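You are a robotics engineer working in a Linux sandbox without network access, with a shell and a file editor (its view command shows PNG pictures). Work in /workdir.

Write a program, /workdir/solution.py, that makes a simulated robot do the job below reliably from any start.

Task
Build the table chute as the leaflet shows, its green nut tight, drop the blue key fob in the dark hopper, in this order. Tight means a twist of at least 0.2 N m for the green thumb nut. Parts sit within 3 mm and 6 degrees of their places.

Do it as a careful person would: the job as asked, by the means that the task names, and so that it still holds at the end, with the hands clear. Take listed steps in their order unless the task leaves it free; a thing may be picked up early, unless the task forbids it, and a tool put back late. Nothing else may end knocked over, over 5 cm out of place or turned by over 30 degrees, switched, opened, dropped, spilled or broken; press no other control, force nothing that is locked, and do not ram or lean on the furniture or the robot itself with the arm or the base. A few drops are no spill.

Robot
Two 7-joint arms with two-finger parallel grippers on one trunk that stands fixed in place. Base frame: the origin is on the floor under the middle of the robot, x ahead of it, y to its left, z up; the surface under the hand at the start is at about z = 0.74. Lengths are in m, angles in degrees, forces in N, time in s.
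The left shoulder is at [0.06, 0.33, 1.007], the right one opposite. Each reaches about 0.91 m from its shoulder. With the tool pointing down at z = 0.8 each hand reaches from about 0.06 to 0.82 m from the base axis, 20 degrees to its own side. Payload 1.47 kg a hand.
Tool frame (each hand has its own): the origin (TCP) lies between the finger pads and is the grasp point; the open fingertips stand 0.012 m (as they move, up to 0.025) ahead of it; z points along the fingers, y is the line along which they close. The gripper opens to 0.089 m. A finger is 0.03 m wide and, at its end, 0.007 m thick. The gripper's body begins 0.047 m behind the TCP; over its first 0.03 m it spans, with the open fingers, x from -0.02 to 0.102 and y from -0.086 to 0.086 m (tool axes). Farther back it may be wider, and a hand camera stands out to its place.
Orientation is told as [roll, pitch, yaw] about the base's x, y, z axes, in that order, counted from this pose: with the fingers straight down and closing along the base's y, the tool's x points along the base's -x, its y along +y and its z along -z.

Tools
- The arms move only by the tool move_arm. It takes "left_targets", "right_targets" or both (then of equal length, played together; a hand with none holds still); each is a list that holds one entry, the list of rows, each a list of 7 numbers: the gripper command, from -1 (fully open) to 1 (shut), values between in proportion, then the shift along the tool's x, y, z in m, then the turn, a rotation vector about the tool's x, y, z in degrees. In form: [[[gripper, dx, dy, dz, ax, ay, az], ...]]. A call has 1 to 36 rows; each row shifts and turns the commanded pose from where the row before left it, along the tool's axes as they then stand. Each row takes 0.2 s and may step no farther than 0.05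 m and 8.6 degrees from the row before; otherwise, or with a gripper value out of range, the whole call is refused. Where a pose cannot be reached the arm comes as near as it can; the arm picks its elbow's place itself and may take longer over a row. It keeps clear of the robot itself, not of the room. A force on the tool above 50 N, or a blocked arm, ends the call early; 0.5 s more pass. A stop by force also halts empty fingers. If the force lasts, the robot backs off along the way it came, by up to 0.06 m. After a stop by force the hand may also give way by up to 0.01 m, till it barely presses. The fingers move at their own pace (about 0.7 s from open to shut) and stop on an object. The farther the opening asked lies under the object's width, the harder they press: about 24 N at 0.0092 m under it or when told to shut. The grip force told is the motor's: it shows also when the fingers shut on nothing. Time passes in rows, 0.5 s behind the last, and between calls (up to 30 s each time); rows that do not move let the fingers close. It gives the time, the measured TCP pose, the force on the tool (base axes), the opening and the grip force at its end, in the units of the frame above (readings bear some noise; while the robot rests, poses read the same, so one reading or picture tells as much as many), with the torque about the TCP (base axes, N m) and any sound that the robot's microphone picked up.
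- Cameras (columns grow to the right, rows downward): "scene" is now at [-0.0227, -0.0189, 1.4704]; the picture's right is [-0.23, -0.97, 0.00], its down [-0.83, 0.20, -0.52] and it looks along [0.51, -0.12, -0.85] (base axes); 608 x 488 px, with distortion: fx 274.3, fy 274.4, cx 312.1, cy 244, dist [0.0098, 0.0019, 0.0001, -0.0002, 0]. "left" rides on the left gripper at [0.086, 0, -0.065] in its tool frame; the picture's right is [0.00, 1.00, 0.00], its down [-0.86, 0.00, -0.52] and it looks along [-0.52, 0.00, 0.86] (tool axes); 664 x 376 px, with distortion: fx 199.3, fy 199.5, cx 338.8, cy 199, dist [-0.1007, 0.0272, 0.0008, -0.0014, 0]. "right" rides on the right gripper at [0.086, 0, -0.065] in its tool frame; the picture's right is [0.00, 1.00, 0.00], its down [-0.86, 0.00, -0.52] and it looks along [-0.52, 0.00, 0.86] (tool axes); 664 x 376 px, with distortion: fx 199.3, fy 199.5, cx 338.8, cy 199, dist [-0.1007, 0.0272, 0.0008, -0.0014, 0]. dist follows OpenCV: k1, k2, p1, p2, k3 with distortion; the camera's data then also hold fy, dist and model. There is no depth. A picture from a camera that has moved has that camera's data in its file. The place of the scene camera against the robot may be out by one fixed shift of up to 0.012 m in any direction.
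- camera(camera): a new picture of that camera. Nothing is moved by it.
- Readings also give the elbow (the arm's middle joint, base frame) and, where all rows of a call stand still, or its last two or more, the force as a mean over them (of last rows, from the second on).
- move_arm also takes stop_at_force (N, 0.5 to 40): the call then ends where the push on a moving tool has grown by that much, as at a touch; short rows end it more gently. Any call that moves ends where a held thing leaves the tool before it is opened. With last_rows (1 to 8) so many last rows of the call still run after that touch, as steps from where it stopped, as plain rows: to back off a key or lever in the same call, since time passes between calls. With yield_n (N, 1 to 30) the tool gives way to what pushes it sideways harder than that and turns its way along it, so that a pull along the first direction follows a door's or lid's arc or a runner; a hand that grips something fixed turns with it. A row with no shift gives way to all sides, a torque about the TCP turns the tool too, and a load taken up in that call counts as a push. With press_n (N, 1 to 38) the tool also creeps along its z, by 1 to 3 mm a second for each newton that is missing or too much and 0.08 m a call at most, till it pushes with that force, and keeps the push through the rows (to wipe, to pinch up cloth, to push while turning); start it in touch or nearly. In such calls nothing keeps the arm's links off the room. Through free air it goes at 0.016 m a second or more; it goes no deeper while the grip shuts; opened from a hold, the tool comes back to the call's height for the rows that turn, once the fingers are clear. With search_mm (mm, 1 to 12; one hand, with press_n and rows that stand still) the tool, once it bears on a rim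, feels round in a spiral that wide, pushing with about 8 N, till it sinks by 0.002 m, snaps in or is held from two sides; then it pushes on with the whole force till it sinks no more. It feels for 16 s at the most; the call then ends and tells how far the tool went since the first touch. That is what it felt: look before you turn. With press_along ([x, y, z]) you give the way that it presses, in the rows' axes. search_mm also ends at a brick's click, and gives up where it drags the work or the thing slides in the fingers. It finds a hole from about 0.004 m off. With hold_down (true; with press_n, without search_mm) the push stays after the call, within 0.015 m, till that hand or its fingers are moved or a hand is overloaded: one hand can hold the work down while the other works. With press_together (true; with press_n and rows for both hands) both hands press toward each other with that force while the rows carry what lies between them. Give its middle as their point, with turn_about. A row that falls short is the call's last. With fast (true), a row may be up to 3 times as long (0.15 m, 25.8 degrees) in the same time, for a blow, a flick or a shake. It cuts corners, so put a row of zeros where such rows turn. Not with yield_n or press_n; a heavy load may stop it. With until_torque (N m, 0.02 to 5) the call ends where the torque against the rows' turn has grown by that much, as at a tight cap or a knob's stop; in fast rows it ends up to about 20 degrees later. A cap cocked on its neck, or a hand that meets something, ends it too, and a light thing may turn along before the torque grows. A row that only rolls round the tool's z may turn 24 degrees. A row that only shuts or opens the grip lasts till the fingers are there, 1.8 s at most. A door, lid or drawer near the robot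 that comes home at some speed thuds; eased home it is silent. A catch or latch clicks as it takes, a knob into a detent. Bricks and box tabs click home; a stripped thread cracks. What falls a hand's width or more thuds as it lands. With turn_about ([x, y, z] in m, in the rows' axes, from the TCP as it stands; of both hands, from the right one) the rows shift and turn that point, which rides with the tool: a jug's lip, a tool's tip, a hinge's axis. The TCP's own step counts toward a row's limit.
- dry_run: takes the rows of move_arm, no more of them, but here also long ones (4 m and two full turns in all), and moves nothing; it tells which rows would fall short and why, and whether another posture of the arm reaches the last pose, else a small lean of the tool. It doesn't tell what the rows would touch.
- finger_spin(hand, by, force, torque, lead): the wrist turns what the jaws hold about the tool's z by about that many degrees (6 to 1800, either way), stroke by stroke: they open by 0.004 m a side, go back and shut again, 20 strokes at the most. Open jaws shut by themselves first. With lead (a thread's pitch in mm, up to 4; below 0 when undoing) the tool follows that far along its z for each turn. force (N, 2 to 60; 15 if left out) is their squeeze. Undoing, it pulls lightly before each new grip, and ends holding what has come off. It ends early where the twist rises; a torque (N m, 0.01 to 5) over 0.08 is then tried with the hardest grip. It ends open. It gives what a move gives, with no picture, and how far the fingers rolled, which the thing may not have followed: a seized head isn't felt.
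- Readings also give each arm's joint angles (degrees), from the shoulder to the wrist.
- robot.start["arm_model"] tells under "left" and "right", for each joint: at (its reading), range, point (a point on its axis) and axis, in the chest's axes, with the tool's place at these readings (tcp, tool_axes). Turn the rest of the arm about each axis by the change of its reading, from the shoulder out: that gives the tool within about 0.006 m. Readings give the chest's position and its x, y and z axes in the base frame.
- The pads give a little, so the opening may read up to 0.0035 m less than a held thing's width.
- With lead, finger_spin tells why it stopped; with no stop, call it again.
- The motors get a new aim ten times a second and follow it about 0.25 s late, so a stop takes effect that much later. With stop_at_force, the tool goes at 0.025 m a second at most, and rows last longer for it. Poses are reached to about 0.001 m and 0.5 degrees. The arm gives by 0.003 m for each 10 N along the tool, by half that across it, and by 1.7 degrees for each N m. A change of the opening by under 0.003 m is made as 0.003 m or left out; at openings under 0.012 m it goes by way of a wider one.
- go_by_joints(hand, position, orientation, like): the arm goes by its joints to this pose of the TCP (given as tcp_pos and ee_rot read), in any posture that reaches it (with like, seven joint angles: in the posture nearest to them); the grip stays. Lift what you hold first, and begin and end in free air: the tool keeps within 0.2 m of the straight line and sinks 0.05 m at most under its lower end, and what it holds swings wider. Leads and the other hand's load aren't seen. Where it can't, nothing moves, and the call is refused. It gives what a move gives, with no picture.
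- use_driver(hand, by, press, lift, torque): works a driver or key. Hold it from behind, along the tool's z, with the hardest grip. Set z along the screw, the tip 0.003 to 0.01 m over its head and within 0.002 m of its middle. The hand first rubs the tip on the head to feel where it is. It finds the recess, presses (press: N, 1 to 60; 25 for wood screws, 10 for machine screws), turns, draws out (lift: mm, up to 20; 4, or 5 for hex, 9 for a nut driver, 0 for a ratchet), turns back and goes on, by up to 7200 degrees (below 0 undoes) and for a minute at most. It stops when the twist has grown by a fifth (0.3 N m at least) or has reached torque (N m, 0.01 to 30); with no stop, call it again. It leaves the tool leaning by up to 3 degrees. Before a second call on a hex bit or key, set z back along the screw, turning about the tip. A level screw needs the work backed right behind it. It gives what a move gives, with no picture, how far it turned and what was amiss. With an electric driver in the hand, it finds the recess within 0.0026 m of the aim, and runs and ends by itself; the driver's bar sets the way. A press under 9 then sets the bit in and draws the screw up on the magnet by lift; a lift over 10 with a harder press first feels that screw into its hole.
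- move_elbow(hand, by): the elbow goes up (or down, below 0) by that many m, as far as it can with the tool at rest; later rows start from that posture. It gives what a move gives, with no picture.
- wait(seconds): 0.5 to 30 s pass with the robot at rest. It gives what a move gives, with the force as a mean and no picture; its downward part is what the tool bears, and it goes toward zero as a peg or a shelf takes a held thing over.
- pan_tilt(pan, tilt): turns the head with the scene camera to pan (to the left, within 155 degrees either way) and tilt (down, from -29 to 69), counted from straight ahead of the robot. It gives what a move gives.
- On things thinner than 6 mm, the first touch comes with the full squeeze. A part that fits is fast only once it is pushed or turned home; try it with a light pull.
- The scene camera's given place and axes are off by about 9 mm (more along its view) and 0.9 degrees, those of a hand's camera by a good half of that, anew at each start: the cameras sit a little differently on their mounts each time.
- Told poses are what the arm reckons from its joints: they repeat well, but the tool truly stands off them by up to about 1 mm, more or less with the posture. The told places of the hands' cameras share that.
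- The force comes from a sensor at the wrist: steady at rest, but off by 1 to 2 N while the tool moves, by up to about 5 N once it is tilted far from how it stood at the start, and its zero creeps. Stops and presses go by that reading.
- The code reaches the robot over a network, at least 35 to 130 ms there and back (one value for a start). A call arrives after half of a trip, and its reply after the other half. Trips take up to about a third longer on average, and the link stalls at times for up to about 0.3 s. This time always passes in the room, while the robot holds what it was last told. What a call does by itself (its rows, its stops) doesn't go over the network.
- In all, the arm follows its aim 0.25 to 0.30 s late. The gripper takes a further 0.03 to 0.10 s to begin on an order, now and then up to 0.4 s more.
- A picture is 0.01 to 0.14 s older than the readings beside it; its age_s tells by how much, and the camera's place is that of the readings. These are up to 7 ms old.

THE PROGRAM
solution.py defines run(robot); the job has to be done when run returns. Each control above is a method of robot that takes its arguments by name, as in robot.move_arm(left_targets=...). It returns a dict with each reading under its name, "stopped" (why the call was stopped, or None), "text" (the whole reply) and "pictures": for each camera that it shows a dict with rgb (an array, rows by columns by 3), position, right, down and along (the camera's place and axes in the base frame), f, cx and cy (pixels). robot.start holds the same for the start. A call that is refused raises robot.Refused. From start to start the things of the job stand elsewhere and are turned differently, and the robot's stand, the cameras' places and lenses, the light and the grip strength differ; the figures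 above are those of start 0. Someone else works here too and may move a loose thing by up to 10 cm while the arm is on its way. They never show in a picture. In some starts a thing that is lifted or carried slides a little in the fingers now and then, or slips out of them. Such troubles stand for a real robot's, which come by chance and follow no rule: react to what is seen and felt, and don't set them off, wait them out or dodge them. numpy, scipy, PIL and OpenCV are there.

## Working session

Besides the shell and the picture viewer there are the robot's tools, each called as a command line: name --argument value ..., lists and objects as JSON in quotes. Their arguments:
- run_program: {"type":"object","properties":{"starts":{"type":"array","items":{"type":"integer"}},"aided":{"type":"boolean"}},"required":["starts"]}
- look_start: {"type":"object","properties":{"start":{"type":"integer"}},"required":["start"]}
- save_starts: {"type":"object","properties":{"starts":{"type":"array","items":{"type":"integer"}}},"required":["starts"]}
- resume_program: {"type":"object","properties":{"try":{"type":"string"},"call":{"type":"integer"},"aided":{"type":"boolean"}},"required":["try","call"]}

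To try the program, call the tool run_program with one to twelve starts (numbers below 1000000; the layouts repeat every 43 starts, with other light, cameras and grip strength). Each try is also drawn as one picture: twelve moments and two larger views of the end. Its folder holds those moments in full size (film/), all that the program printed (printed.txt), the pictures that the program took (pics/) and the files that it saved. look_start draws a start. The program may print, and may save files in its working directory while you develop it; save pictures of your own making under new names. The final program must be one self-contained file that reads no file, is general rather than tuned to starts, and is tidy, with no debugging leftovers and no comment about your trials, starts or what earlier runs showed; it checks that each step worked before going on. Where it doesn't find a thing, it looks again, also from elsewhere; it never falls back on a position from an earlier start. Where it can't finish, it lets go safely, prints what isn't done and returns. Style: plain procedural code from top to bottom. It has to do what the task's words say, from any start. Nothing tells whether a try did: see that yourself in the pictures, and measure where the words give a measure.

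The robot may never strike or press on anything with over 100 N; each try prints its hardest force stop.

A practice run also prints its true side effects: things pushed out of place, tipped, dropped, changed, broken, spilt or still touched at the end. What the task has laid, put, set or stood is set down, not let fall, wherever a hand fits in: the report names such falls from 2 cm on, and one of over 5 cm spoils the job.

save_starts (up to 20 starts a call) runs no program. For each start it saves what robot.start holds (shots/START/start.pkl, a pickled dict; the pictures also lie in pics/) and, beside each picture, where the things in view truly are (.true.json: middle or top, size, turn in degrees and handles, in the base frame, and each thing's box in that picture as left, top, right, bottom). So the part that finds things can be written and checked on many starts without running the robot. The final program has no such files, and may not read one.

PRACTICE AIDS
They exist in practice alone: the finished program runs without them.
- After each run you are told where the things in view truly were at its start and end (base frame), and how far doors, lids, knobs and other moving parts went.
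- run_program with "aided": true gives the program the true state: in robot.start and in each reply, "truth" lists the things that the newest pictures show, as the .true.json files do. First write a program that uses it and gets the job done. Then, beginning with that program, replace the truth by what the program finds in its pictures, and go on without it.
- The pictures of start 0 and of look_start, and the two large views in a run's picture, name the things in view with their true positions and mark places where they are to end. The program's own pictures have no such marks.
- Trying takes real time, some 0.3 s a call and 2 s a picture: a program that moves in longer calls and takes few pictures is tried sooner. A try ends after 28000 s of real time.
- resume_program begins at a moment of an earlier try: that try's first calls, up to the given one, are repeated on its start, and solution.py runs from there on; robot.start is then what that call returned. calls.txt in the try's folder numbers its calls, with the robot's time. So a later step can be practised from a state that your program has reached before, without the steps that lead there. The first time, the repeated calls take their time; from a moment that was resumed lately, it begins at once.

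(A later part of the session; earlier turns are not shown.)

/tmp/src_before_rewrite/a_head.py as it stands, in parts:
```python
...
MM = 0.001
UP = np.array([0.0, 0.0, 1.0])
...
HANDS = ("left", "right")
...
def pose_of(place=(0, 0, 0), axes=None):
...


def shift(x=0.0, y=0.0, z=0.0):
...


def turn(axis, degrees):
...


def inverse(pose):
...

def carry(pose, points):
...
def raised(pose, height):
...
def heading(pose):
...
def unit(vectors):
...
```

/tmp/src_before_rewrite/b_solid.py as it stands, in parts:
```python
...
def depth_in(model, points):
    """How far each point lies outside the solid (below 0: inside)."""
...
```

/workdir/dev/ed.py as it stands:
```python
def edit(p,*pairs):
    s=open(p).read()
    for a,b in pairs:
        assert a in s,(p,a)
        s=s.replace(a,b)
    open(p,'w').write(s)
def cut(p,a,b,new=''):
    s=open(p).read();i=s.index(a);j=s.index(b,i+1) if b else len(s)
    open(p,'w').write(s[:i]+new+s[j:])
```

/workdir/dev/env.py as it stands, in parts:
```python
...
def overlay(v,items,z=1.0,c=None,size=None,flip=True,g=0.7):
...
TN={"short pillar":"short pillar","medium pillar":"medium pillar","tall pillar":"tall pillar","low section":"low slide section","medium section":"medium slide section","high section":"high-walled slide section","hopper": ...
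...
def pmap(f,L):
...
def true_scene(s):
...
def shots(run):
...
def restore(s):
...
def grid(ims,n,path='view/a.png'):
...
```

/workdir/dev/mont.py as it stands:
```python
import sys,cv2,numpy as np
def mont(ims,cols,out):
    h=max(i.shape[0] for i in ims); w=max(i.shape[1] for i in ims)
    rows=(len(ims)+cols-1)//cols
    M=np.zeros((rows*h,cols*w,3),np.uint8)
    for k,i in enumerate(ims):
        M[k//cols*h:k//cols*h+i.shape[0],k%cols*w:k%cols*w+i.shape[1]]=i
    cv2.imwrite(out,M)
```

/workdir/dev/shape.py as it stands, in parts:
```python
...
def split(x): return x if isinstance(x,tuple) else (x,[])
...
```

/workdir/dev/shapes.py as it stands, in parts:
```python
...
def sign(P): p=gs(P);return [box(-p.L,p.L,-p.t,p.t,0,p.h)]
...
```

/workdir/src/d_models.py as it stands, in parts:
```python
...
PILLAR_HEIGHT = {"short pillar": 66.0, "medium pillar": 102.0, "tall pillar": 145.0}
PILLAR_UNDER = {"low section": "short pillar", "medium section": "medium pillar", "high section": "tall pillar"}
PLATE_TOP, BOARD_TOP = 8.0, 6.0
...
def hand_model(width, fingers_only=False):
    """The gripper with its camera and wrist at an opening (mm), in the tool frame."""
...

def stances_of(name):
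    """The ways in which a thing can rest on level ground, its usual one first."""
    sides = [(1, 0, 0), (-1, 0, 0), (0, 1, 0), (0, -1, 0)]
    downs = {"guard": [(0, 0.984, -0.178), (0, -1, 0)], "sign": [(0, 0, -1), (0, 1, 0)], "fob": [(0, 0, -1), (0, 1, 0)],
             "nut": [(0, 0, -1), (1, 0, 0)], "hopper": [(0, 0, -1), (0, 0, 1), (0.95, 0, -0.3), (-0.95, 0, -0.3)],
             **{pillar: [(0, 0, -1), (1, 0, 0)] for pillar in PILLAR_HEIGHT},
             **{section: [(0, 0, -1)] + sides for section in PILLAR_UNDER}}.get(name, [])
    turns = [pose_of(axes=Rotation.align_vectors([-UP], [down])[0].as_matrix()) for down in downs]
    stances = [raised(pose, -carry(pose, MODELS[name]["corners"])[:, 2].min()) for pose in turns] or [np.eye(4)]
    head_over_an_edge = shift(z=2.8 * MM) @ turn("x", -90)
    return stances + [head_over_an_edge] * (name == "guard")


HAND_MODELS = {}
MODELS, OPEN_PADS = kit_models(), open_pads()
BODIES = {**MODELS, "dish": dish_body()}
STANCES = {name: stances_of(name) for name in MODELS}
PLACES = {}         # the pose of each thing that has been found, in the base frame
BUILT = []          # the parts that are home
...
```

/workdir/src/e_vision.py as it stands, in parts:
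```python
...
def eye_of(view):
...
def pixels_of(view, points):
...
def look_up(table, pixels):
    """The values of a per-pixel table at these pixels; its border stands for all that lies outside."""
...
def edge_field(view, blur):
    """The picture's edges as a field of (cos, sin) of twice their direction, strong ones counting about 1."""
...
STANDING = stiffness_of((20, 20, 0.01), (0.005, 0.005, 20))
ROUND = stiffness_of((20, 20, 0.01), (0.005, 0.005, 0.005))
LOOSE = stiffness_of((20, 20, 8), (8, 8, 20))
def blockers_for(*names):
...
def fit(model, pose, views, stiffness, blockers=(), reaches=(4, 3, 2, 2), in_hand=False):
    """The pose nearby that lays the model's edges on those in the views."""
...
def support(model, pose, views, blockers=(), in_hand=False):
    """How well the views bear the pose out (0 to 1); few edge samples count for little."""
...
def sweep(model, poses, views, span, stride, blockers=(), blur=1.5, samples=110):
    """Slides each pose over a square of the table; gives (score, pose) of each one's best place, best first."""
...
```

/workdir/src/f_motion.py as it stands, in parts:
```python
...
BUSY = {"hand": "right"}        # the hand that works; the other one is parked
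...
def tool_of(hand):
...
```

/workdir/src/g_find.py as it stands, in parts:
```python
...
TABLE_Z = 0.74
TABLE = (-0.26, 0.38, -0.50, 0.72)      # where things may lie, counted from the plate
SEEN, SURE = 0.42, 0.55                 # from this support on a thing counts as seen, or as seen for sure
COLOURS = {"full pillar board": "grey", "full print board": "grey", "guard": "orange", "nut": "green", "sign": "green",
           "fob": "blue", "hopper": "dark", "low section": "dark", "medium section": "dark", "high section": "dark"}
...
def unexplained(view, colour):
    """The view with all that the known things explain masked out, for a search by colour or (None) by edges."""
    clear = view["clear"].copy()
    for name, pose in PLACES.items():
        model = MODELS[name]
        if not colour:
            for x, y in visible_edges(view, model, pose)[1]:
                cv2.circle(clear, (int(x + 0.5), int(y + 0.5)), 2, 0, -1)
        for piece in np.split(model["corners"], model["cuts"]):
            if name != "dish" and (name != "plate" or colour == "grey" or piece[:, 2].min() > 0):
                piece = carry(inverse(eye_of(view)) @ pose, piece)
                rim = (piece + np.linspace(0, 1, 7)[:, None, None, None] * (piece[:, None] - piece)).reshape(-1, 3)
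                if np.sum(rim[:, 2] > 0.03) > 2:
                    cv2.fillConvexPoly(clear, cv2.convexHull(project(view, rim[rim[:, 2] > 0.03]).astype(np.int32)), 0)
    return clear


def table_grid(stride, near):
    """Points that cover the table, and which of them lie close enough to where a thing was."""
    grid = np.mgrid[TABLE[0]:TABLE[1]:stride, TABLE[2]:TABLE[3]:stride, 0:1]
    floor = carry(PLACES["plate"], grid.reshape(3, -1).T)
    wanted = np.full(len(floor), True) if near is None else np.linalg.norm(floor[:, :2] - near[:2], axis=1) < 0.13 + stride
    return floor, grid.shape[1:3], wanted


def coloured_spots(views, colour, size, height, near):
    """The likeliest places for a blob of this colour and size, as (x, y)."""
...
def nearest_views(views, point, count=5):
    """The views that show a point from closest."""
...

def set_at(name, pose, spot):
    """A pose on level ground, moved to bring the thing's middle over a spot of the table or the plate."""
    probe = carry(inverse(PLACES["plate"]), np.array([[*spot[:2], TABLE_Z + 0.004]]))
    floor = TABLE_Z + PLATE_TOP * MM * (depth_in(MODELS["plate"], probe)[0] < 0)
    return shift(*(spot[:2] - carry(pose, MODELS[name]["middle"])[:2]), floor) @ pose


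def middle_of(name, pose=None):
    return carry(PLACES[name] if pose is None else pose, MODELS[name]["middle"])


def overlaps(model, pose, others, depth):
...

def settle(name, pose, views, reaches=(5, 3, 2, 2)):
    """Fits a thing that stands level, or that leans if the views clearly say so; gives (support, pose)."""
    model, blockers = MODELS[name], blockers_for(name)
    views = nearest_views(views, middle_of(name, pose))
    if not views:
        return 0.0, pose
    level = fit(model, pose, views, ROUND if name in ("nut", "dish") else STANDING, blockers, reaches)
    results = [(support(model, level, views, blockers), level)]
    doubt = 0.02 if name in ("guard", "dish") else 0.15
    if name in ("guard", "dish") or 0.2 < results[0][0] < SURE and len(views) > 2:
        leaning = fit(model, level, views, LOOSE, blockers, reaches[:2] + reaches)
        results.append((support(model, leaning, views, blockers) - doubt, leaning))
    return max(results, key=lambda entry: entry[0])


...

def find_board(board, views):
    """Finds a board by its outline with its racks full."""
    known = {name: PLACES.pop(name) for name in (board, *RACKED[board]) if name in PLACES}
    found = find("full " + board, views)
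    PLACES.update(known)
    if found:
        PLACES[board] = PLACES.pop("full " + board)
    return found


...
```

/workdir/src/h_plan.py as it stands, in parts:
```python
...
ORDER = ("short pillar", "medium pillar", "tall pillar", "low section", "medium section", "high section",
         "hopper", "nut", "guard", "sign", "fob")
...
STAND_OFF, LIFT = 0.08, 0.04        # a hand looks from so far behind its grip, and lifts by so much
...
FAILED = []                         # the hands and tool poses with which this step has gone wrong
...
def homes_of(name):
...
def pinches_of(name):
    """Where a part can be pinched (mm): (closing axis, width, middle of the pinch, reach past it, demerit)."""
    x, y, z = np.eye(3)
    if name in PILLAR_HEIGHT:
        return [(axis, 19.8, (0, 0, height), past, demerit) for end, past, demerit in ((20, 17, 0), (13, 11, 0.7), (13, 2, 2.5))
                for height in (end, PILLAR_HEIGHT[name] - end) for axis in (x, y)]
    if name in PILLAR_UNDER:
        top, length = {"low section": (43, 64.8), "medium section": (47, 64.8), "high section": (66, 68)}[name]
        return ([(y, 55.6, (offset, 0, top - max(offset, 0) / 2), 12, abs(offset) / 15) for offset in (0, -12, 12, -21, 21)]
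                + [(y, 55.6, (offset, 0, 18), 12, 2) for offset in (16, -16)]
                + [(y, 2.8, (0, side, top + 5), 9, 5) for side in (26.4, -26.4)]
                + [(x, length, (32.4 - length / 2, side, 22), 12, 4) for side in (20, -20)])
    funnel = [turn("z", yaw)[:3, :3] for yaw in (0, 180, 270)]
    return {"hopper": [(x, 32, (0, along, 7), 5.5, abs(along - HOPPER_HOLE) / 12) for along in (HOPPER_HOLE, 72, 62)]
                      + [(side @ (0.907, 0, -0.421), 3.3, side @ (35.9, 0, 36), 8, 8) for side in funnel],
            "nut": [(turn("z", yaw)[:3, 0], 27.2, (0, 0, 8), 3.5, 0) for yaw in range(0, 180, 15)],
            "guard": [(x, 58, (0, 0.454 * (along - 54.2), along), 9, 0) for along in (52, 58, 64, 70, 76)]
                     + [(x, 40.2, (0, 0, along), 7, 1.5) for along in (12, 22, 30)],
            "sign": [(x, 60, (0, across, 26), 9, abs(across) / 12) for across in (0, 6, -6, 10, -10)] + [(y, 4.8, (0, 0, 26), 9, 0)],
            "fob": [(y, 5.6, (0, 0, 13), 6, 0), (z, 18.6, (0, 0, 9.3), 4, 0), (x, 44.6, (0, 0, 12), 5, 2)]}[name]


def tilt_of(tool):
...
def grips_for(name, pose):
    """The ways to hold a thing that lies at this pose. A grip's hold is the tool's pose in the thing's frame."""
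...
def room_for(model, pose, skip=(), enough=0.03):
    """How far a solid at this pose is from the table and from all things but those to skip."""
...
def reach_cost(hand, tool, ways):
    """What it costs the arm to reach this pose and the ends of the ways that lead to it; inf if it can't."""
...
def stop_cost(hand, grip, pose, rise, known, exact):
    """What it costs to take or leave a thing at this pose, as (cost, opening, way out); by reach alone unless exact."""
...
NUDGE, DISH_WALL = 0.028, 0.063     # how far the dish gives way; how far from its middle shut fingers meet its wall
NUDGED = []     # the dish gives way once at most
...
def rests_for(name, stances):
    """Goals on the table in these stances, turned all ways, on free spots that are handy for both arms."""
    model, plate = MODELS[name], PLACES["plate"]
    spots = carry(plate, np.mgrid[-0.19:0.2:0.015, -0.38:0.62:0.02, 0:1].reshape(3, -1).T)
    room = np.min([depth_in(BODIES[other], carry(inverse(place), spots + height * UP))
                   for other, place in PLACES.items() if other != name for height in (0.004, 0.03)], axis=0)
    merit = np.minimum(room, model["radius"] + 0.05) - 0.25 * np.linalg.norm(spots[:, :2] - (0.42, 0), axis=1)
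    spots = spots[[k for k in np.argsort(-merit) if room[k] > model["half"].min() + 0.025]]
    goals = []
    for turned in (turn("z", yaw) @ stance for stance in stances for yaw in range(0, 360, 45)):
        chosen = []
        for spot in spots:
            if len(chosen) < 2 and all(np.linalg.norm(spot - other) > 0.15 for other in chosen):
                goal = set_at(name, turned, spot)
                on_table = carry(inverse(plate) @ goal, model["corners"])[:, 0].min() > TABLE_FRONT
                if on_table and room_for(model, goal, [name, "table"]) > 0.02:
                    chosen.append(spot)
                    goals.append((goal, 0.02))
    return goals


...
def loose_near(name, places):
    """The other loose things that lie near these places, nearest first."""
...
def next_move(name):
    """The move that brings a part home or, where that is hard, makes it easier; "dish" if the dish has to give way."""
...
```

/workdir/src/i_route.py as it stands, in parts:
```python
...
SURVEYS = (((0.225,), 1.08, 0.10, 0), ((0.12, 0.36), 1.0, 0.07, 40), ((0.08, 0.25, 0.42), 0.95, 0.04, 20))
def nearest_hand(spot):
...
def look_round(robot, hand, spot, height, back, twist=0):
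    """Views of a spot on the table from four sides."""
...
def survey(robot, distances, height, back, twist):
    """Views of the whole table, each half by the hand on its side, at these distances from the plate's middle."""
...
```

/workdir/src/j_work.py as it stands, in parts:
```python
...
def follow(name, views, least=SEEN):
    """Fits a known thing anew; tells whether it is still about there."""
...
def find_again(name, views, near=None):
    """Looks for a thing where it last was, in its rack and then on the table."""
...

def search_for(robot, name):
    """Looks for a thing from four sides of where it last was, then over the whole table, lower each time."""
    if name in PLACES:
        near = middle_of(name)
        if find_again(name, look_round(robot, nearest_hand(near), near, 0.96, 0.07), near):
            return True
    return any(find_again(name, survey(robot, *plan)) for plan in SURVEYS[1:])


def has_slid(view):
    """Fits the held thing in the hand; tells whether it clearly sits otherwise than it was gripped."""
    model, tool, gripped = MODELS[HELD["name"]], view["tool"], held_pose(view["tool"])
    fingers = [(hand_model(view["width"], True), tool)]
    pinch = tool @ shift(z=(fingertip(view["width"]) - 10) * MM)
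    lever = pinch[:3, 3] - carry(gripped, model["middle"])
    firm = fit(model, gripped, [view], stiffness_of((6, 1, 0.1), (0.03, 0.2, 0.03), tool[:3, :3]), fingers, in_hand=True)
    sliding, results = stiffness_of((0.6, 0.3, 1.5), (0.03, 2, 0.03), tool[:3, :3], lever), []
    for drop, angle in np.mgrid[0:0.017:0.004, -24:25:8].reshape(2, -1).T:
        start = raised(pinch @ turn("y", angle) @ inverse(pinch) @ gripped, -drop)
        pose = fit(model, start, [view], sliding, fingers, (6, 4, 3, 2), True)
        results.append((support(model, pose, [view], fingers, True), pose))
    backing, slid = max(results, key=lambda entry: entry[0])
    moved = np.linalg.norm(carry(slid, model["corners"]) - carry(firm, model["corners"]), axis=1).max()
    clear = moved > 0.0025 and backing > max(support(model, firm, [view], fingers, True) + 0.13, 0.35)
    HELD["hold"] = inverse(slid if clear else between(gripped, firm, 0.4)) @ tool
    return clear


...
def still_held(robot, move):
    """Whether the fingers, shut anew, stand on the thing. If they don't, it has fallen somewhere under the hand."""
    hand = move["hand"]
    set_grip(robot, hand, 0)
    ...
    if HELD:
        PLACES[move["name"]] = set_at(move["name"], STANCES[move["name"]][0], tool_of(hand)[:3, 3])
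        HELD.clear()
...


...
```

View /workdir/view/a.png

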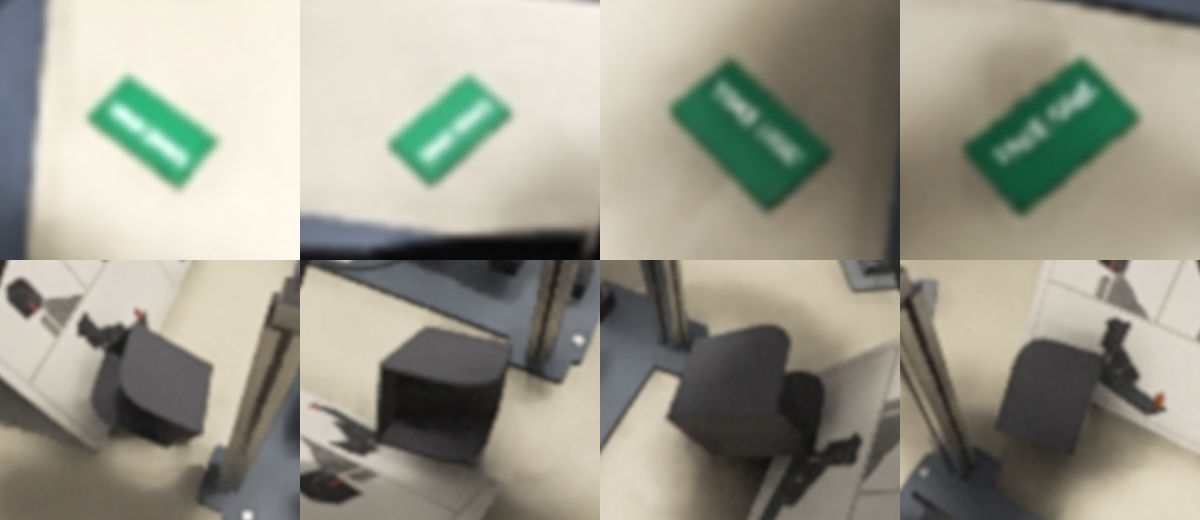

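```bash
cd /workdir; mkdir -p /tmp/new; cp src/*.py /tmp/new/; cat > /tmp/e1.py <<'EOF'
import sys;sys.path.insert(0,'dev')
from ed import *
p='src/g_find.py'
edit(p,
('''COLOURS = {''','''FLOORS = {"plate": PLATE_TOP, "pillar board": BOARD_TOP, "print board": BOARD_TOP, "dish": 3.0}
COLOURS = {'''),
('''(name != "plate" or colour == "grey" or piece[:, 2].min() > 0)''','''(name not in FLOORS or colour == "grey" or piece[:, 2].min() > 0)'''),
('''np.linalg.norm(floor[:, :2] - near[:2], axis=1) < 0.13 + stride''','''np.linalg.norm(floor[:, :2] - near[:2], axis=1) < 0.15 + stride'''))
cut(p,'def set_at','def middle_of','''def ground_under(spot):
    """The point under a spot on which a thing would rest: on the table, the plate, a board or in the dish."""
    heights = [TABLE_Z]
    for name, top in FLOORS.items():
        if name in PLACES:
            x, y, _ = carry(inverse(PLACES[name]), np.r_[spot[:2], TABLE_Z])
            if depth_in(BODIES[name], np.array([[x, y, MM]]))[0] < 0:
                heights.append(PLACES[name][2, 3] + top * MM)
    return np.r_[spot[:2], max(heights)]


def set_at(name, pose, ground):
    """A pose on level ground, moved to bring the thing's middle over this point of the ground."""
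    return shift(*(ground[:2] - middle_of(name, pose)[:2]), ground[2]) @ pose


''')
cut(p,'def settle','def find_board','''def settle(name, pose, views, reaches=(5, 3, 2, 2), may_lean=False):
    """Fits a thing at its present height and tilt, and freely if it may lean; gives (support, pose)."""
    model, blockers = MODELS[name], blockers_for(name)
    views = nearest_views(views, middle_of(name, pose))
    if not views:
        return 0.0, pose
    level = fit(model, pose, views, ROUND if is_round(name, pose) else STANDING, blockers, reaches)
    results = [(support(model, level, views, blockers), level)]
    if may_lean or name in ("guard", "dish"):
        leaning = fit(model, level, views, LOOSE, blockers, reaches[:2] + reaches)
        results.append((support(model, leaning, views, blockers) - (0.02 if name in ("guard", "dish") else 0.07), leaning))
    return max(results, key=lambda entry: entry[0])


def is_round(name, pose):
    return name in ("nut", "dish") and pose[2, 2] > 0.99


def is_free(name, pose):
    return name == "dish" or not overlaps(MODELS[name], pose, blockers_for(name, "leaflet"), 0.005)


def likely_spots(name, views, stance, near):
    """The points of the ground where the thing may be in this stance, by its colour or by its edges, likeliest first."""
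    model = MODELS[name]
    size = np.ptp(carry(stance, model["corners"]), axis=0)
    if name in COLOURS:
        return [ground_under(spot) for spot in coloured_spots(views, COLOURS[name], size[:2].mean(), size[2], near)]
    turned = [turn("z", yaw) @ stance for yaw in range(0, 1 if name == "dish" else 90 if size[2] > size[0] else 180, 15)]
    floor, _, wanted = table_grid(0.08, near)
    bare = [dict(view, maps={1.2: edge_field(view, 1.2) * unexplained(view, None)[..., None]}) for view in views]
    tiles = [sweep(model, [set_at(name, pose, ground) for pose in turned], nearest_views(bare, ground),
                   0.04, 0.004, blur=1.2, samples=60)[0] for ground in map(ground_under, floor[wanted] + (0.04, 0.04, 0))]
    return [ground_under(middle_of(name, pose)) for _, pose in sorted(tiles, key=lambda entry: -entry[0])[:10]]


def sightings(name, views, stance, near):
    """Places where the thing may be in this stance, as (support, pose)."""
    model, coloured = MODELS[name], name in COLOURS
    size = np.ptp(carry(stance, model["corners"]), axis=0)
    yaws = range(0, 360, 6 if size.max() > 0.17 else 10) if coloured else range(0, 90 if size[2] > size[0] else 180, 10)
    turned = [turn("z", yaw) @ stance for yaw in ([0] if is_round(name, stance) else yaws)]
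    span, found = max(0.35 * size[:2].max(), 0.009) if coloured else 0.008, []
    for ground in likely_spots(name, views, stance, near):
        rough = sweep(model, [set_at(name, pose, ground) for pose in turned], nearest_views(views, ground),
                      span, max(span / 9, 0.002), blockers_for(name), 1.5 if coloured else 1.0)
        found += [(*settle(name, pose, views, may_lean=near is not None), pose) for _, pose in rough[:2]]
    found = [entry for entry in found if is_free(name, entry[1])]
    if found and coloured and name != "nut":
        pose = max(found, key=lambda entry: entry[0])[2]
        middle = pose[:3, 3] if name == "hopper" else middle_of(name, pose)
        found += [settle(name, shift(*middle) @ turn("z", yaw) @ shift(*-middle) @ pose, views, may_lean=near is not None)
                  for yaw in (90, 180, 270)]
    return [entry[:2] for entry in found]


def leaning_sightings(name, views, near):
    """Places where the thing may lean on something, as (support, pose)."""
    model, found = MODELS[name], []
    turned = [turn("z", yaw) @ stance for stance in leanings_of(name) for yaw in range(0, 360, 15)]
    for ground in likely_spots(name, views, STANCES[name][1], near)[:2]:
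        close, span = nearest_views(views, ground, 4), max(0.35 * model["radius"], 0.012)
        rough = sweep(model, [set_at(name, pose, ground) for pose in turned], close, span, span / 5, blur=2.0, samples=60)
        for _, pose in rough[:30]:
            pose = fit(model, pose, close, LOOSE, blockers_for(name), (7, 5, 4, 3, 2, 2))
            found.append((support(model, pose, close, blockers_for(name)) - 0.07, pose))
    return [entry for entry in found if is_free(name, entry[1])]


def right_way_up(pose, views):
    """The sign's pose, turned over if its white lettering lies in its lower half."""
    middle, balance = MODELS["sign"]["middle"], 0
    face = np.mgrid[-20:21:4, 0:1, -11:12].reshape(3, -1).T * MM
    for view in nearest_views(views, carry(pose, middle)):
        side = np.sign(carry(inverse(pose), eye_of(view)[:3, 3])[1]) * MODELS["sign"]["half"][1]
        balance += look_up(view["image"], pixels_of(view, carry(pose, middle + face + (0, side, 0))))[:, 0] @ face[:, 2]
    return pose if balance > 0 else pose @ shift(*middle) @ turn("y", 180) @ shift(*-middle)


def find(name, views, near=None, guesses=()):
    """Looks for a thing at the guessed poses, then in one stance after the other; notes its place if it is there.

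    Near is given with close views of that place, and there the thing may also lean.
    """
    PLACES.pop(name, None)
    rivals = [other for other in PILLAR_UNDER if name in PILLAR_UNDER and other != name and other not in PLACES]
    guessed = [settle(name, pose, views, may_lean=near is not None) for pose in guesses]
    best, place = max([(SEEN, None)] + guessed, key=lambda entry: entry[0])
    for k, stance in enumerate(STANCES[name] + [None] * (near is not None)):
        if best > (SURE if near is None else CERTAIN) and (name != "guard" or k == 0):
            break
        found = leaning_sightings(name, views, near) if stance is None else sightings(name, views, stance, near)
        for backing, pose in sorted(found, key=lambda entry: -entry[0]):
            if backing > best and all(settle(other, pose, views)[0] < backing for other in rivals):
                best, place = backing, pose
    if place is not None:
        PLACES[name] = right_way_up(place, views) if name == "sign" and place[2, 2] < 0.9 else place
    return place is not None


''')
edit(p,('''SEEN, SURE = 0.42, 0.55                 # from this support on a thing counts as seen, or as seen for sure''',
'''SEEN, SURE, CERTAIN = 0.42, 0.55, 0.75  # the support from which on a thing counts as seen, and surely so from afar or close by'''))
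p='src/d_models.py'
cut(p,'def stances_of','HAND_MODELS = {}','''def resting_on(name, down):
    """The pose in which a thing touches level ground with this direction of its own pointing down."""
    pose = pose_of(axes=Rotation.align_vectors([-UP], [down])[0].as_matrix())
    return raised(pose, -carry(pose, MODELS[name]["corners"])[:, 2].min())


def stances_of(name):
    """The ways in which a thing can rest on level ground, its usual one first."""
    foot, sides = (0, 0, -1), [(1, 0, 0), (-1, 0, 0), (0, 1, 0), (0, -1, 0)]
    downs = {"guard": [(0, 0.984, -0.178), (0, -1, 0)], "sign": [foot, (0, 1, 0)], "fob": [foot, (0, 1, 0)],
             "hopper": [foot, (0, 0, 1), (0.95, 0, -0.3), (-0.95, 0, -0.3)],
             **{part: [foot, (1, 0, 0)] for part in (*PILLAR_HEIGHT, "nut")},
             **{section: [foot] + sides for section in PILLAR_UNDER}}.get(name, [])
    head_over_an_edge = shift(z=2.8 * MM) @ turn("x", -90)
    return ([resting_on(name, down) for down in downs] or [np.eye(4)]) + [head_over_an_edge] * (name == "guard")


def leanings_of(name):
    """Tilts that come near to each way in which a thing can lean; a thing's symmetry spares some."""
    if name in PILLAR_HEIGHT or name == "nut":
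        return [resting_on(name, (np.cos(angle), 0, -np.sin(angle))) for angle in np.radians(range(8, 81, 9))]
    heights, angles = np.linspace(-0.99, 0.99, 90), np.arange(90) * np.pi * (3 - 5 ** 0.5)
    downs = np.c_[np.sqrt(1 - heights ** 2)[:, None] * np.c_[np.cos(angles), np.sin(angles)], heights]
    return [resting_on(name, down) for down in downs if name not in ("sign", "fob") or down[1] > 0 > down[2]]


''')
p='src/j_work.py'
cut(p,'def search_for','def has_slid','''def search_near(robot, name, spot):
    """Looks from four sides of a spot for a thing, and for the loose things round it that are off their places."""
    views = look_round(robot, nearest_hand(spot), spot, 0.96, 0.07)
    moved = {other: PLACES.pop(other) for other in loose_near(name, [spot]) if other != "dish" and not follow(other, views)}
    found = find_again(name, views, spot)
    for other, place in moved.items():
        if not find(other, views, middle_of(other, place)):
            PLACES[other] = place
    return found


def search_for(robot, name):
    """Looks for a thing where it last was, then over the whole table, lower each time, and close to what shows there."""
    if name in PLACES and search_near(robot, name, middle_of(name)):
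        return True
    for plan in SURVEYS:
        views = survey(robot, *plan)
        spots = [middle_of(name)] if find_again(name, views) else likely_spots(name, views, STANCES[name][1], None)[:2]
        if any(search_near(robot, name, spot) for spot in spots):
            return True
    return False


''')
edit(p,('''set_at(move["name"], STANCES[move["name"]][0], tool_of(hand)[:3, 3])''','''set_at(move["name"], STANCES[move["name"]][0], ground_under(tool_of(hand)[:3, 3]))'''))
edit('src/h_plan.py',('''goal = set_at(name, turned, spot)''','''goal = set_at(name, turned, ground_under(spot))'''))
EOF
python3 /tmp/e1.py
cat > dev/t12.py <<'EOF'
"t12.py RUN NAME CALL... : the close search on these logged looks"
exec(open('dev/env.py').read())
S=shots(sys.argv[1]);name=sys.argv[2];cs=list(map(int,sys.argv[3:]))
if len(cs)==1: cs=[c for c in sorted(S) if c>=cs[0]][:4]
V=[restore(S[c]) for c in cs];restore(S[cs[0]])
tr=[t for c in cs for t in S[c]['truth'] or [] if t['name']==TN[name] and 'centre' in t][:1]
near=middle_of(name) if name in PLACES and not os.environ.get('TRUE') else np.array(tr[0]['centre'])
print('near',near,tr);t=time.time()
for f in ('sightings','leaning_sightings'):
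    def g(*a,_f=globals()[f],_n=f):
        t=time.time();r=_f(*a);r2=sorted(r,key=lambda e:-e[0])[:3]
        print(_n,'%.0fs'%(time.time()-t),' | '.join('%.2f %s %s'%(b,middle_of(name,p),p[2,:3].round(2)) for b,p in r2));return r
    globals()[f]=g
ok=find_again(name,V,near);print(ok,time.time()-t)
ims=[]
for v in V:
    c=np.array(tr[0]['centre']) if tr else near
    ims.append(overlay(v,[(MODELS[name],PLACES[name],blockers_for(name))] if ok else [],float(os.environ.get('Z',2.5)),pixels_of(v,c[None])[0],(300,260)))
if ok: print(middle_of(name),PLACES[name][:3,:3].T)
grid(ims,4)
EOF
python3 dev/t12.py 016_start1 sign 744; python3 dev/t12.py 016_start3 "high section" 193; cat /tmp/r1.txt
```

```text
near [0.387 0.083 0.757] [{'name': 'green sign', 'centre': [0.351, 0.06, 0.742], 'size': [0.06, 0.005, 0.034], 'yaw': 143.0, 'tilt': 90, 'foot_top_z': [0.74, 0.745]}]
sightings 1s 0.47 [0.35  0.063 0.759] [-0.09 -0.09  0.99] | 0.47 [0.35  0.063 0.759] [0.09 0.09 0.99] | 0.47 [0.35  0.063 0.759] [0.09 0.09 0.99]
sightings 1s 0.95 [0.35  0.059 0.742] [-0. -1.  0.] | 0.95 [0.35  0.059 0.742] [ 0. -1. -0.] | 0.95 [0.35  0.059 0.742] [ 0. -1. -0.]
True 3.0337769985198975
[0.35  0.059 0.742] [[ 0.795 -0.606 -0.   ]
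 [ 0.     0.    -1.   ]
 [ 0.606  0.795  0.   ]]
near [0.633 0.131 0.781] [{'name': 'high-walled slide section', 'centre': [0.658, 0.123, 0.787], 'size': [0.068, 0.056, 0.083], 'yaw': 100.0, 'tilt': 55, 'foot_top_z': [0.74, 0.833]}]
sightings 3s 0.21 [0.643 0.122 0.781] [ 0. -0.  1.] | 0.21 [0.643 0.123 0.781] [-0.  0.  1.] | 0.21 [0.667 0.122 0.781] [ 0. -0.  1.]
sightings 2s 0.26 [0.65  0.124 0.774] [-1. -0. -0.] | 0.24 [0.65  0.124 0.774] [-1.  0. -0.] | 0.23 [0.656 0.125 0.774] [-1.  0.  0.]
sightings 3s 0.21 [0.65  0.125 0.774] [1. 0. 0.] | 0.19 [0.65  0.125 0.774] [ 1.  0. -0.] | 0.18 [0.667 0.116 0.774] [ 1. -0. -0.]
sightings 2s 0.29 [0.652 0.119 0.768] [ 0. -1. -0.] | 0.28 [0.651 0.122 0.768] [-0. -1.  0.] | 0.27 [0.651 0.12  0.768] [-0. -1.  0.]
sightings 3s 0.28 [0.651 0.119 0.768] [ 0.  1. -0.] | 0.27 [0.652 0.119 0.768] [ 0.  1. -0.] | 0.26 [0.645 0.112 0.768] [ 0.  1. -0.]
leaning_sightings 23s 0.56 [0.658 0.121 0.786] [0.01 0.82 0.57] | 0.56 [0.658 0.121 0.786] [0.01 0.82 0.57] | 0.56 [0.658 0.121 0.786] [0.02 0.82 0.57]
True 37.41377234458923
[0.658 0.121 0.786] [[-0.179  0.984  0.014]
 [-0.56  -0.113  0.82 ]
 [ 0.809  0.139  0.572]]
0
1
  nut: r c8.2 w27 tilt 30/30 cam 154/45 open 47/47 | 2/1/1 | 0/1/2 t10 60
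  guard: r c8.4 w58 tilt 6/70 cam 141/-90 open 65/78 | 1/1/5 | 10/2/10 t7 
2
3
  nut: r c8.3 w27 tilt 30/30 cam -133/45 open 47/47 | 1/1/0 | 1/1/2 t12 60
  fob: r c6.4 w6 tilt 0/0 cam -95/-180 open 26/26 TABLE [0.34 0.07 0.74] | 3/1/3 | 0/1/2 t4 
4
5
  dish t35
6
7
  short pillar NONE t19
8
9
  nut: r c8.3 w27 tilt 30/30 cam -27/45 open 47/47 | 1/1/0 | 0/1/1 t4 60
  dish t32
  fob: r c6.1 w6 tilt 0/0 cam 96/-0 open 26/26 TABLE [0.45 0.12 0.74] | 1/1/0 | 3/1/5 t1 
10
  guard: r c8.2 w58 tilt 17/60 cam 79/-90 open 65/78 | 0/1/0 | 1/1/2 t8 
11
  short pillar: l c8.2 w20 tilt 50/40 cam -80/-0 open 32/40 | 0/1/3 | 7/1/7 t1 
  nut: l c7.1 w27 tilt 10/10 cam -58/135 open 47/47 | 1/1/0 | 1/1/2 t13 180
  guard: r c7.9 w58 tilt 16/60 cam 29/-90 open 65/78 | 0/1/1 | 7/2/10 t4 
  dish t33
12
  nut: r c8.2 w27 tilt 30/30 cam -145/45 open 47/47 | 1/1/0 | 2/1/2 t4 60
  fob: r c6.7 w6 tilt 0/0 cam -88/-45 open 26/26 TABLE [ 0.45 -0.01  0.74] | 1/1/0 | 1/1/1 t3 
13
  dish t32
14
  short pillar: l c8.4 w20 tilt 50/50 cam -34/-90 open 40/40 | 2/1/3 | 2/1/5 t1 
  hopper: r c9.8 w3 tilt 25/25 cam -11/-90 open 23/23 | 0/1/0 | 0/1/2 t0 
  nut: r c9.7 w27 tilt 0/0 cam 102/105 open 47/47 TABLE [0.46 0.06 0.74] | 0/1/1 | 0/1/2 t10 
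15
  sign: r c9.9 w60 tilt 30/30 cam 0/180 open 72/80 | 0/1/0 | 2/1/9 t5 
16
  sign: r c11.4 w60 tilt 30/30 cam 3/180 open 72/80 | 0/1/0 | 1/1/7 t25 
17
  nut: r c8.3 w27 tilt 30/30 cam -146/45 open 47/47 | 1/1/0 | 2/1/2 t6 60
18
19
  nut: l c8.5 w27 tilt 20/20 cam -53/-30 open 47/47 | 2/1/3 | 2/1/2 t12 45
  fob: r c6.7 w6 tilt 0/0 cam 94/135 open 26/26 TABLE [ 0.45 -0.01  0.74] | 1/1/0 | 0/1/0 t2 
20
  nut: r c8.2 w27 tilt 30/30 cam -26/45 open 47/47 | 1/1/0 | 1/1/1 t4 60
  guard: r c7.3 w58 tilt 27/50 cam 90/-90 open 70/78 | 0/1/1 | 1/1/2 t8 
21
  nut: r c16.4 w27 tilt 10/10 cam 23/165 open 34/47 TABLE [0.45 0.16 0.74] | 2/1/2 | 7/1/7 t24 
  fob: r c6.0 w6 tilt 0/0 cam 89/-0 open 26/26 TABLE [0.45 0.   0.74] | 2/1/0 | 0/1/0 t3 
22
  guard: r c10.7 w58 tilt 57/40 cam -2/-90 open 78/78 | 1/1/2 | 1/1/2 t26 
23
  guard: l c6.8 w58 tilt 5/0 cam -87/45 open 78/78 TABLE [0.5  0.14 0.74] | 1/1/1 | 6/1/6 t10 
  guard: l c11.1 w58 tilt 10/10 cam 45/90 open 78/78 TABLE [ 0.35 -0.01  0.74] | 1/1/5 | 7/1/6 t22 
24
25
  nut: r c8.2 w27 tilt 30/30 cam -151/45 open 47/47 | 1/1/0 | 0/1/2 t5 60
  guard: r c8.8 w40 tilt 37/40 cam 98/90 open 60/60 | 2/1/0 | 1/1/3 t7 
  dish t38
26
  nut: r c9.5 w27 tilt 30/30 cam -142/45 open 47/47 | 0/1/0 | 0/1/1 t5 45
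  guard: r c5.4 w58 tilt 31/50 cam 109/90 open 78/78 | 4/2/2 | 10/1/2 t2 
27
  guard: r c12.5 w40 tilt 38/40 cam 87/-90 open 47/60 | 1/1/1 | 2/1/8 t47 
28
  nut: r c15.1 w27 tilt 0/0 cam -159/75 open 47/47 TABLE [0.31 0.01 0.74] | 1/1/1 | 2/1/3 t20 
  dish t37
29
  nut: r c8.2 w27 tilt 30/30 cam 1/45 open 47/47 | 1/1/1 | 0/1/2 t5 60
  fob: r c6.1 w6 tilt 0/0 cam 87/-180 open 26/26 TABLE [0.45 0.   0.74] | 1/1/0 | 1/1/1 t3 
```

```bash
cd /workdir; sed -n '/^30$/,$p' /tmp/r1.txt; cat > dev/map.py <<'EOF'
def draw_map(extra=(),c=(0.45,0.0),k=900,size=(620,520)):
    "top view, x up, y left"
    im=np.full((size[1],size[0],3),235,np.uint8)
    f=lambda p:np.c_[size[0]/2-(p[:,1]-c[1])*k,size[1]/2-(p[:,0]-c[0])*k]
    items=[(BODIES[n],p,(120,120,120) if n not in ORDER else (0,130,0) if n in BUILT else (200,0,0),n) for n,p in PLACES.items()]+[(m,p,(0,0,255),'') for m,p in extra]
    for m,p,col,n in items:
        for piece in np.split(carry(p,m['corners']),m['cuts']):
            cv2.polylines(im,[cv2.convexHull((f(piece)*8).astype(np.int32))],True,col,1,cv2.LINE_AA,3)
        if n in ORDER and n not in BUILT: cv2.putText(im,n[:3]+n.split()[-1][0],tuple(f(middle_of(n,p)[None])[0].astype(int).tolist()),0,.4,(0,0,0),1)
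    return im
EOF
cat > /tmp/q.py <<'EOF'
exec(open('dev/env.py').read());exec(open('dev/map.py').read())
ims=[]
for s in (7,14):
    true_scene(s);ims.append(draw_map(c=PLACES['plate'][:2,3]+(0.03,0.22),k=1100))
grid(ims,2)
true_scene(7);n='short pillar';P=PLACES[n];print(inverse(PLACES['plate'])@P,room_for(MODELS[n],P,[n,'table'],0.05))
from collections import Counter
C=Counter()
for g in grips_for(n,P):
    T=P@g['hold'];r=room_for(hand_model(20),T,[n])
    if r>0: 
        for h in HANDS: C[h,round(tilt_of(T)),round(heading(T)),'%.1f %.1f'%(reach_cost(h,T,[]),stop_cost(h,g,P,LIFT,{},True)[0]),round(r*1000)]+=1
for k in sorted(C): print(k)
EOF
python3 /tmp/q.py
```

```text
30
  nut: r c8.3 w27 tilt 30/30 cam -116/45 open 47/47 | 1/1/0 | 0/1/2 t4 60
  dish t54
31
  nut: l c7.8 w27 tilt 20/20 cam -55/-60 open 47/39 | 1/1/1 | 0/1/2 t16 75
32
  high section: l c16.7 w68 tilt 50/50 cam -44/90 open 88/88 TABLE [0.47 0.21 0.74] | 2/1/6 | 10/1/7 t7 
  nut: r c8.3 w27 tilt 30/30 cam -150/45 open 47/47 | 1/1/0 | 0/1/2 t3 60
  fob: r c6.6 w6 tilt 0/0 cam 93/135 open 26/26 TABLE [ 0.45 -0.01  0.74] | 1/1/0 | 1/1/1 t3 
33
34
  dish t30
35
  nut: r c8.2 w27 tilt 30/30 cam -141/45 open 47/47 | 1/1/0 | 0/1/2 t6 60
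36
  guard: r c10.0 w58 tilt 1/0 cam 171/-90 open 78/78 TABLE [ 0.4  -0.06  0.74] | 0/1/5 | 1/1/1 t27 
37
  guard: r c11.5 w58 tilt 1/0 cam 9/90 open 78/78 TABLE [ 0.37 -0.01  0.74] | 0/1/4 | 3/1/0 t40 
38
  guard: r c5.0 w58 tilt 7/10 cam -125/45 open 78/78 TABLE [0.46 0.02 0.74] | 0/1/2 | 3/1/1 t10 
  nut: r c8.3 w27 tilt 30/30 cam -12/45 open 47/47 | 1/1/1 | 3/1/1 t4 60
39
40
  nut: r c8.2 w27 tilt 30/30 cam -140/45 open 47/47 | 1/1/1 | 0/1/2 t5 60
41
42
[[ 0.091 -0.996 -0.     0.07 ]
 [ 0.996  0.091 -0.     0.25 ]
 [ 0.    -0.     1.     0.008]
 [ 0.     0.     0.     1.   ]] 1.0460898044045708e-05
('left', 60, -95, '3.5 inf', 1)
('left', 60, 85, '3.5 inf', 1)
('right', 60, -95, '3.1 inf', 1)
('right', 60, 85, '3.1 inf', 1)
```

View /workdir/view/a.png

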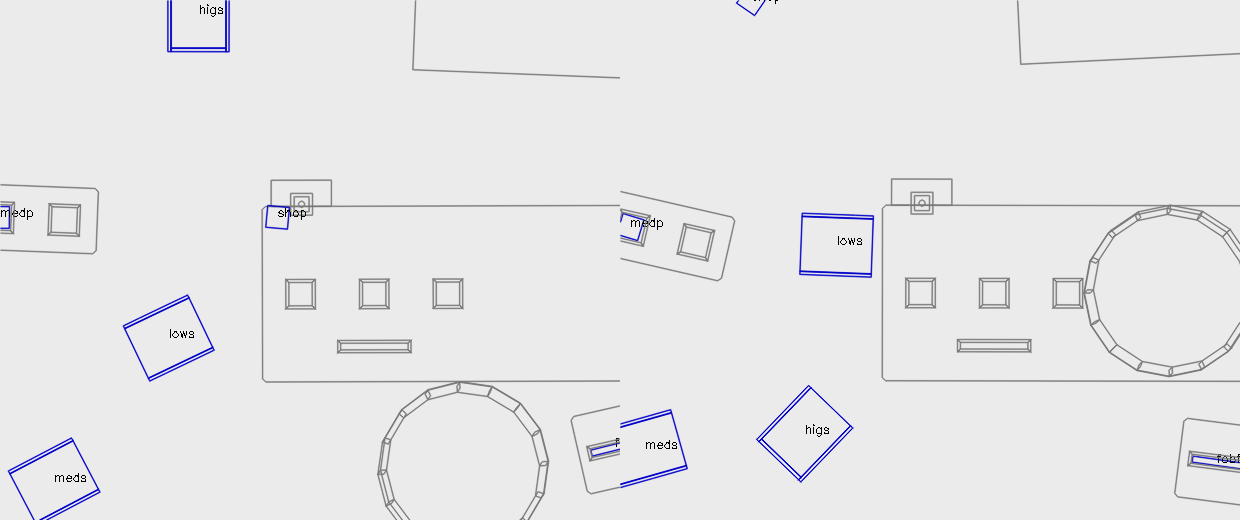

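```bash
cd /workdir; cat > /tmp/e1.py <<'EOF'
import sys;sys.path.insert(0,'dev')
from ed import *
edit('src/h_plan.py',('''        return [(axis, 19.8, (0, 0, height), past, demerit) for end, past, demerit in ((20, 17, 0), (13, 11, 0.7), (13, 2, 2.5))
''','''        return [(axis, 19.8, (0, 0, height), past, demerit)
                for end, past, demerit in ((20, 17, 0), (13, 11, 0.7), (13, 2, 2.5), (13, -4, 4))
'''))
EOF
python3 /tmp/e1.py
cat > dev/r2.py <<'EOF'
"r2.py FROM TO [names] : the planner on things fallen at random"
exec(open("dev/env.py").read());exec(open('dev/map.py').read())
WEIGHTS={'pillar':[0,1],'section':[3,1,1,1,1],'hopper':[5,1,1,1],'nut':[3,1],'guard':[1,1,0],'sign':[0,1],'fob':[0,1]}
def case(k):
    rng=np.random.default_rng(k);n=ORDER[k%11];s=int(rng.integers(43));true_scene(s);BUILT[:]=ORDER[:k%11];NUDGED.clear();FAILED.clear();BUSY['hand']='left'
    for b in BUILT: PLACES[b]=homes_of(b)[0]
    a,b=middle_of(n),middle_of(n,homes_of(n)[0]);w=np.array(WEIGHTS[n.split()[-1]],float)
    for _ in range(500):
        j=rng.choice(len(w),p=w/w.sum());spot=a+(b-a)*rng.uniform(0,0.8)+rng.normal(0,0.035,3)
        P=set_at(n,turn('z',rng.uniform(0,360))@STANCES[n][j],ground_under(spot))
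        if room_for(MODELS[n],raised(P,0.001),[n,'table'])>0 and carry(inverse(PLACES['plate']),spot)[0]>-0.21: break
    PLACES[n]=P;return s,n,j
def one(k):
    s,n,j=case(k);o='%d s%d %s st%d at %s:'%(k,s,n,j,(carry(inverse(PLACES['plate']),middle_of(n))*1000).round().astype(int));t=time.time();bad=False
    for i in range(5):
        m=next_move(n)
        if m=='dish':
            NUDGED.append(1);PLACES['dish']=shift(*NUDGE*unit((middle_of('dish')-middle_of(n))*(1,1,0)))@PLACES['dish'];o+=' dish |';continue
        if m is None: o+=' NONE';break
        o+=' %s%s c%.0f w%.0f %.0f/%.0f |'%('' if m['name']==n else m['name']+' ',m['hand'][0],m['cost'],m['width'],tilt_of(PLACES[m['name']]@m['hold']),tilt_of(m['goal']@m['hold']))
        PLACES[m['name']]=m['goal'];BUSY['hand']=m['hand']
        if m['home']: break
    else: o+=' LOOP'
    return o+' t%.0f'%(time.time()-t)
if 'r2' in sys.argv[0]: pmap(one,list(map(int,sys.argv[1].split(','))) if len(sys.argv)==2 else [k for k in range(int(sys.argv[1]),int(sys.argv[2])) if len(sys.argv)<4 or any(w in ORDER[k%11] for w in sys.argv[3:])])
EOF
python3 dev/r1.py 7; timeout 560 python3 dev/r2.py 0 88 > /tmp/r2.txt 2>&1; cat /tmp/r2.txt
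```

```text
7
  short pillar: r c12.3 w20 tilt 50/50 cam 85/0 open 40/40 | 0/1/4 | 8/1/3 t22 
0 s36 short pillar st1 at [168 470  10]: l c6 w20 40/50 | t4
1 s20 medium pillar st1 at [ 84 483  10]: l c8 w20 30/60 | t4
2 s36 tall pillar st1 at [-33 384  10]: l c5 w20 50/40 | t8
3 s34 low section st0 at [  0 384  34]: l c0 w56 0/0 | t1
4 s31 medium section st3 at [ 72 157  36]: NONE t8
5 s28 high section st3 at [-80 361  28]: r c14 w68 30/60 | r c0 w56 0/0 | t3
6 s19 hopper st0 at [ 110 -158   22]: r c4 w32 30/30 | t0
7 s40 nut st1 at [ 8  9 24]: NONE t54
8 s30 guard st1 at [-115 -330   11]: r c8 w58 50/40 | t3
9 s18 sign st1 at [-184 -256    2]: dish | l c18 w60 30/60 | l c4 w60 20/20 | t26
10 s33 fob st1 at [-117   43    3]: l c4 w19 10/10 | t2
11 s5 short pillar st1 at [ 62 306  10]: low section l c1 w56 0/0 | r c7 w20 40/50 | t41
12 s26 medium pillar st1 at [-43 220  18]: l c6 w20 20/70 | t8
13 s38 tall pillar st1 at [ 71 323  10]: l c5 w20 40/50 | t20
14 s6 low section st3 at [ 11 364  28]: l c10 w65 40/50 | t6
15 s40 medium section st3 at [-56 418  28]: l c13 w65 30/60 | l c0 w56 0/0 | t6
16 s23 high section st3 at [-151   43   28]: l c13 w68 30/60 | l c0 w56 0/0 | t35
17 s31 hopper st1 at [  67 -231   22]: NONE t25
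18 s38 nut st0 at [109 -38   7]: r c9 w27 30/30 | t21
19 s25 guard st1 at [ -60 -176   11]: r c6 w58 50/40 | t2
20 s38 sign st1 at [-209  -91    2]: r c10 w60 50/40 | t15
21 s12 fob st1 at [ -6 186  11]: NONE t1
22 s33 short pillar st1 at [-108  223   10]: r c6 w20 40/50 | t6
23 s1 medium pillar st1 at [ 74 427  10]: l c9 w20 50/40 | t5
24 s16 tall pillar st1 at [ 45 385  10]: l c7 w20 20/70 | t4
25 s21 low section st0 at [-181  256   34]: l c0 w56 0/0 | t1
26 s37 medium section st0 at [ 16 531  38]: l c0 w56 0/0 | t2
27 s0 high section st0 at [-178  298   41]: l c0 w56 0/0 | t1
28 s28 hopper st3 at [46 27 41]: NONE t4
29 s40 nut st0 at [ -51 -310    6]: r c9 w27 30/30 | t5
30 s4 guard st0 at [-118 -323    3]: r c6 w58 30/50 | t2
31 s23 sign st1 at [-103   13    2]: l c11 w60 60/30 | t13
32 s37 fob st1 at [-39  94  11]: NONE t3
33 s37 short pillar st1 at [146 221  10]: NONE t9
34 s2 medium pillar st1 at [-19 263  18]: r c8 w20 30/60 | t7
35 s4 tall pillar st1 at [ 83 510  16]: l c4 w20 40/50 | t2
36 s16 low section st4 at [  0 313  28]: r c10 w65 40/50 | t0
37 s6 medium section st2 at [-37 519  32]: r c5 w56 40/50 | t2
38 s10 high section st1 at [-51 211  42]: NONE t4
39 s42 hopper st0 at [  19 -278   22]: r c2 w32 10/10 | t1
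40 s24 nut st0 at [-32 306   6]: l c7 w27 10/10 | t15
41 s28 guard st1 at [-145  -67   11]: r c6 w58 50/40 | t4
42 s3 sign st1 at [-113   90    2]: r c19 w60 0/0 | r c10 w60 60/30 | t10
43 s21 fob st1 at [-158 -197    9]: r c13 w45 10/10 | l c3 w19 0/0 | t5
44 s28 short pillar st1 at [ 97 329  10]: l c5 w20 40/50 | t2
45 s39 medium pillar st1 at [ 65 340  10]: l c5 w20 50/40 | t5
46 s21 tall pillar st1 at [ -8 396  10]: l c6 w20 20/70 | t2
47 s4 low section st1 at [-62 259  40]: l c8 w56 10/10 | r c4 w56 50/40 | t14
48 s5 medium section st2 at [ 33 351  32]: l c6 w56 50/40 | t0
49 s1 high section st2 at [-177  381   34]: l c4 w56 50/40 | t3
50 s33 hopper st0 at [ -49 -172   22]: l c2 w32 10/10 | t1
51 s16 nut st0 at [ -12 -198    6]: r c3 w27 0/0 | t6
52 s41 guard st1 at [ -52 -188   11]: dish | r c6 w58 50/40 | t19
53 s32 sign st1 at [-51  81  10]: NONE t3
54 s13 fob st1 at [ -75 -123    3]: r c5 w19 0/0 | t3
55 s41 short pillar st1 at [105 292  10]: l c6 w20 30/60 | t3
56 s15 medium pillar st1 at [ 44 314  10]: r c6 w20 40/50 | t5
57 s2 tall pillar st1 at [ 67 330  10]: l c8 w20 20/70 | t4
58 s21 low section st4 at [-147  224   28]: l c13 w65 30/60 | l c0 w56 0/0 | t7
59 s33 medium section st3 at [-113  363   28]: l c13 w65 30/60 | l c0 w56 0/0 | t9
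60 s7 high section st0 at [200 272  41]: r c1 w56 0/0 | t1
61 s18 hopper st3 at [37 -4 41]: NONE t1
62 s19 nut st1 at [-59 101  22]: NONE t32
63 s19 guard st1 at [ -55 -143   11]: r c11 w58 10/10 | r c6 w58 60/30 | t19
64 s21 sign st1 at [-60  92  10]: NONE t2
65 s7 fob st1 at [-68  87  11]: dish | r c14 w45 10/10 | r c3 w19 0/0 | t9
66 s40 short pillar st1 at [ 30 435  10]: l c6 w20 30/60 | t2
67 s33 medium pillar st1 at [ 20 369  10]: l c5 w20 50/40 | t3
68 s20 tall pillar st1 at [ 57 421  10]: l c6 w20 20/70 | t2
69 s2 low section st1 at [-47 332  32]: l c10 w3 50/40 | t1
70 s27 medium section st3 at [-50 460  28]: l c15 w65 30/60 | l c0 w56 0/0 | t5
71 s40 high section st1 at [-62 295  34]: l c5 w56 30/60 | t0
72 s40 hopper st0 at [  37 -201   22]: r c4 w32 30/30 | t0
73 s35 nut st0 at [ -14 -196    6]: r c9 w27 30/30 | t13
74 s8 guard st0 at [ 116 -105    3]: r c5 w58 40/40 | t2
75 s28 sign st1 at [-73 -21  10]: dish | NONE t43
76 s24 fob st1 at [-46  97  11]: NONE t5
77 s2 short pillar st1 at [123 410  10]: l c6 w20 30/60 | t2
78 s31 medium pillar st1 at [ 15 338  10]: l c6 w20 30/60 | t4
79 s4 tall pillar st1 at [123 587  10]: l c5 w20 40/50 | t2
80 s39 low section st4 at [-50 234  36]: high section l c1 w56 0/0 | r c10 w65 50/40 | t7
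81 s2 medium section st0 at [-75 368  38]: l c0 w56 0/0 | t1
82 s30 high section st0 at [115 320  41]: l c0 w56 0/0 | t1
83 s32 hopper st1 at [  51 -241   22]: NONE t7
84 s28 nut st1 at [123  75  14]: NONE t34
85 s30 guard st1 at [ -67 -187   11]: r c8 w58 50/40 | t2
86 s41 sign st1 at [-122   92    2]: l c12 w60 50/40 | t13
87 s26 fob st1 at [-79 142  11]: r c23 w45 60/60 | l c4 w19 0/0 | t6
```

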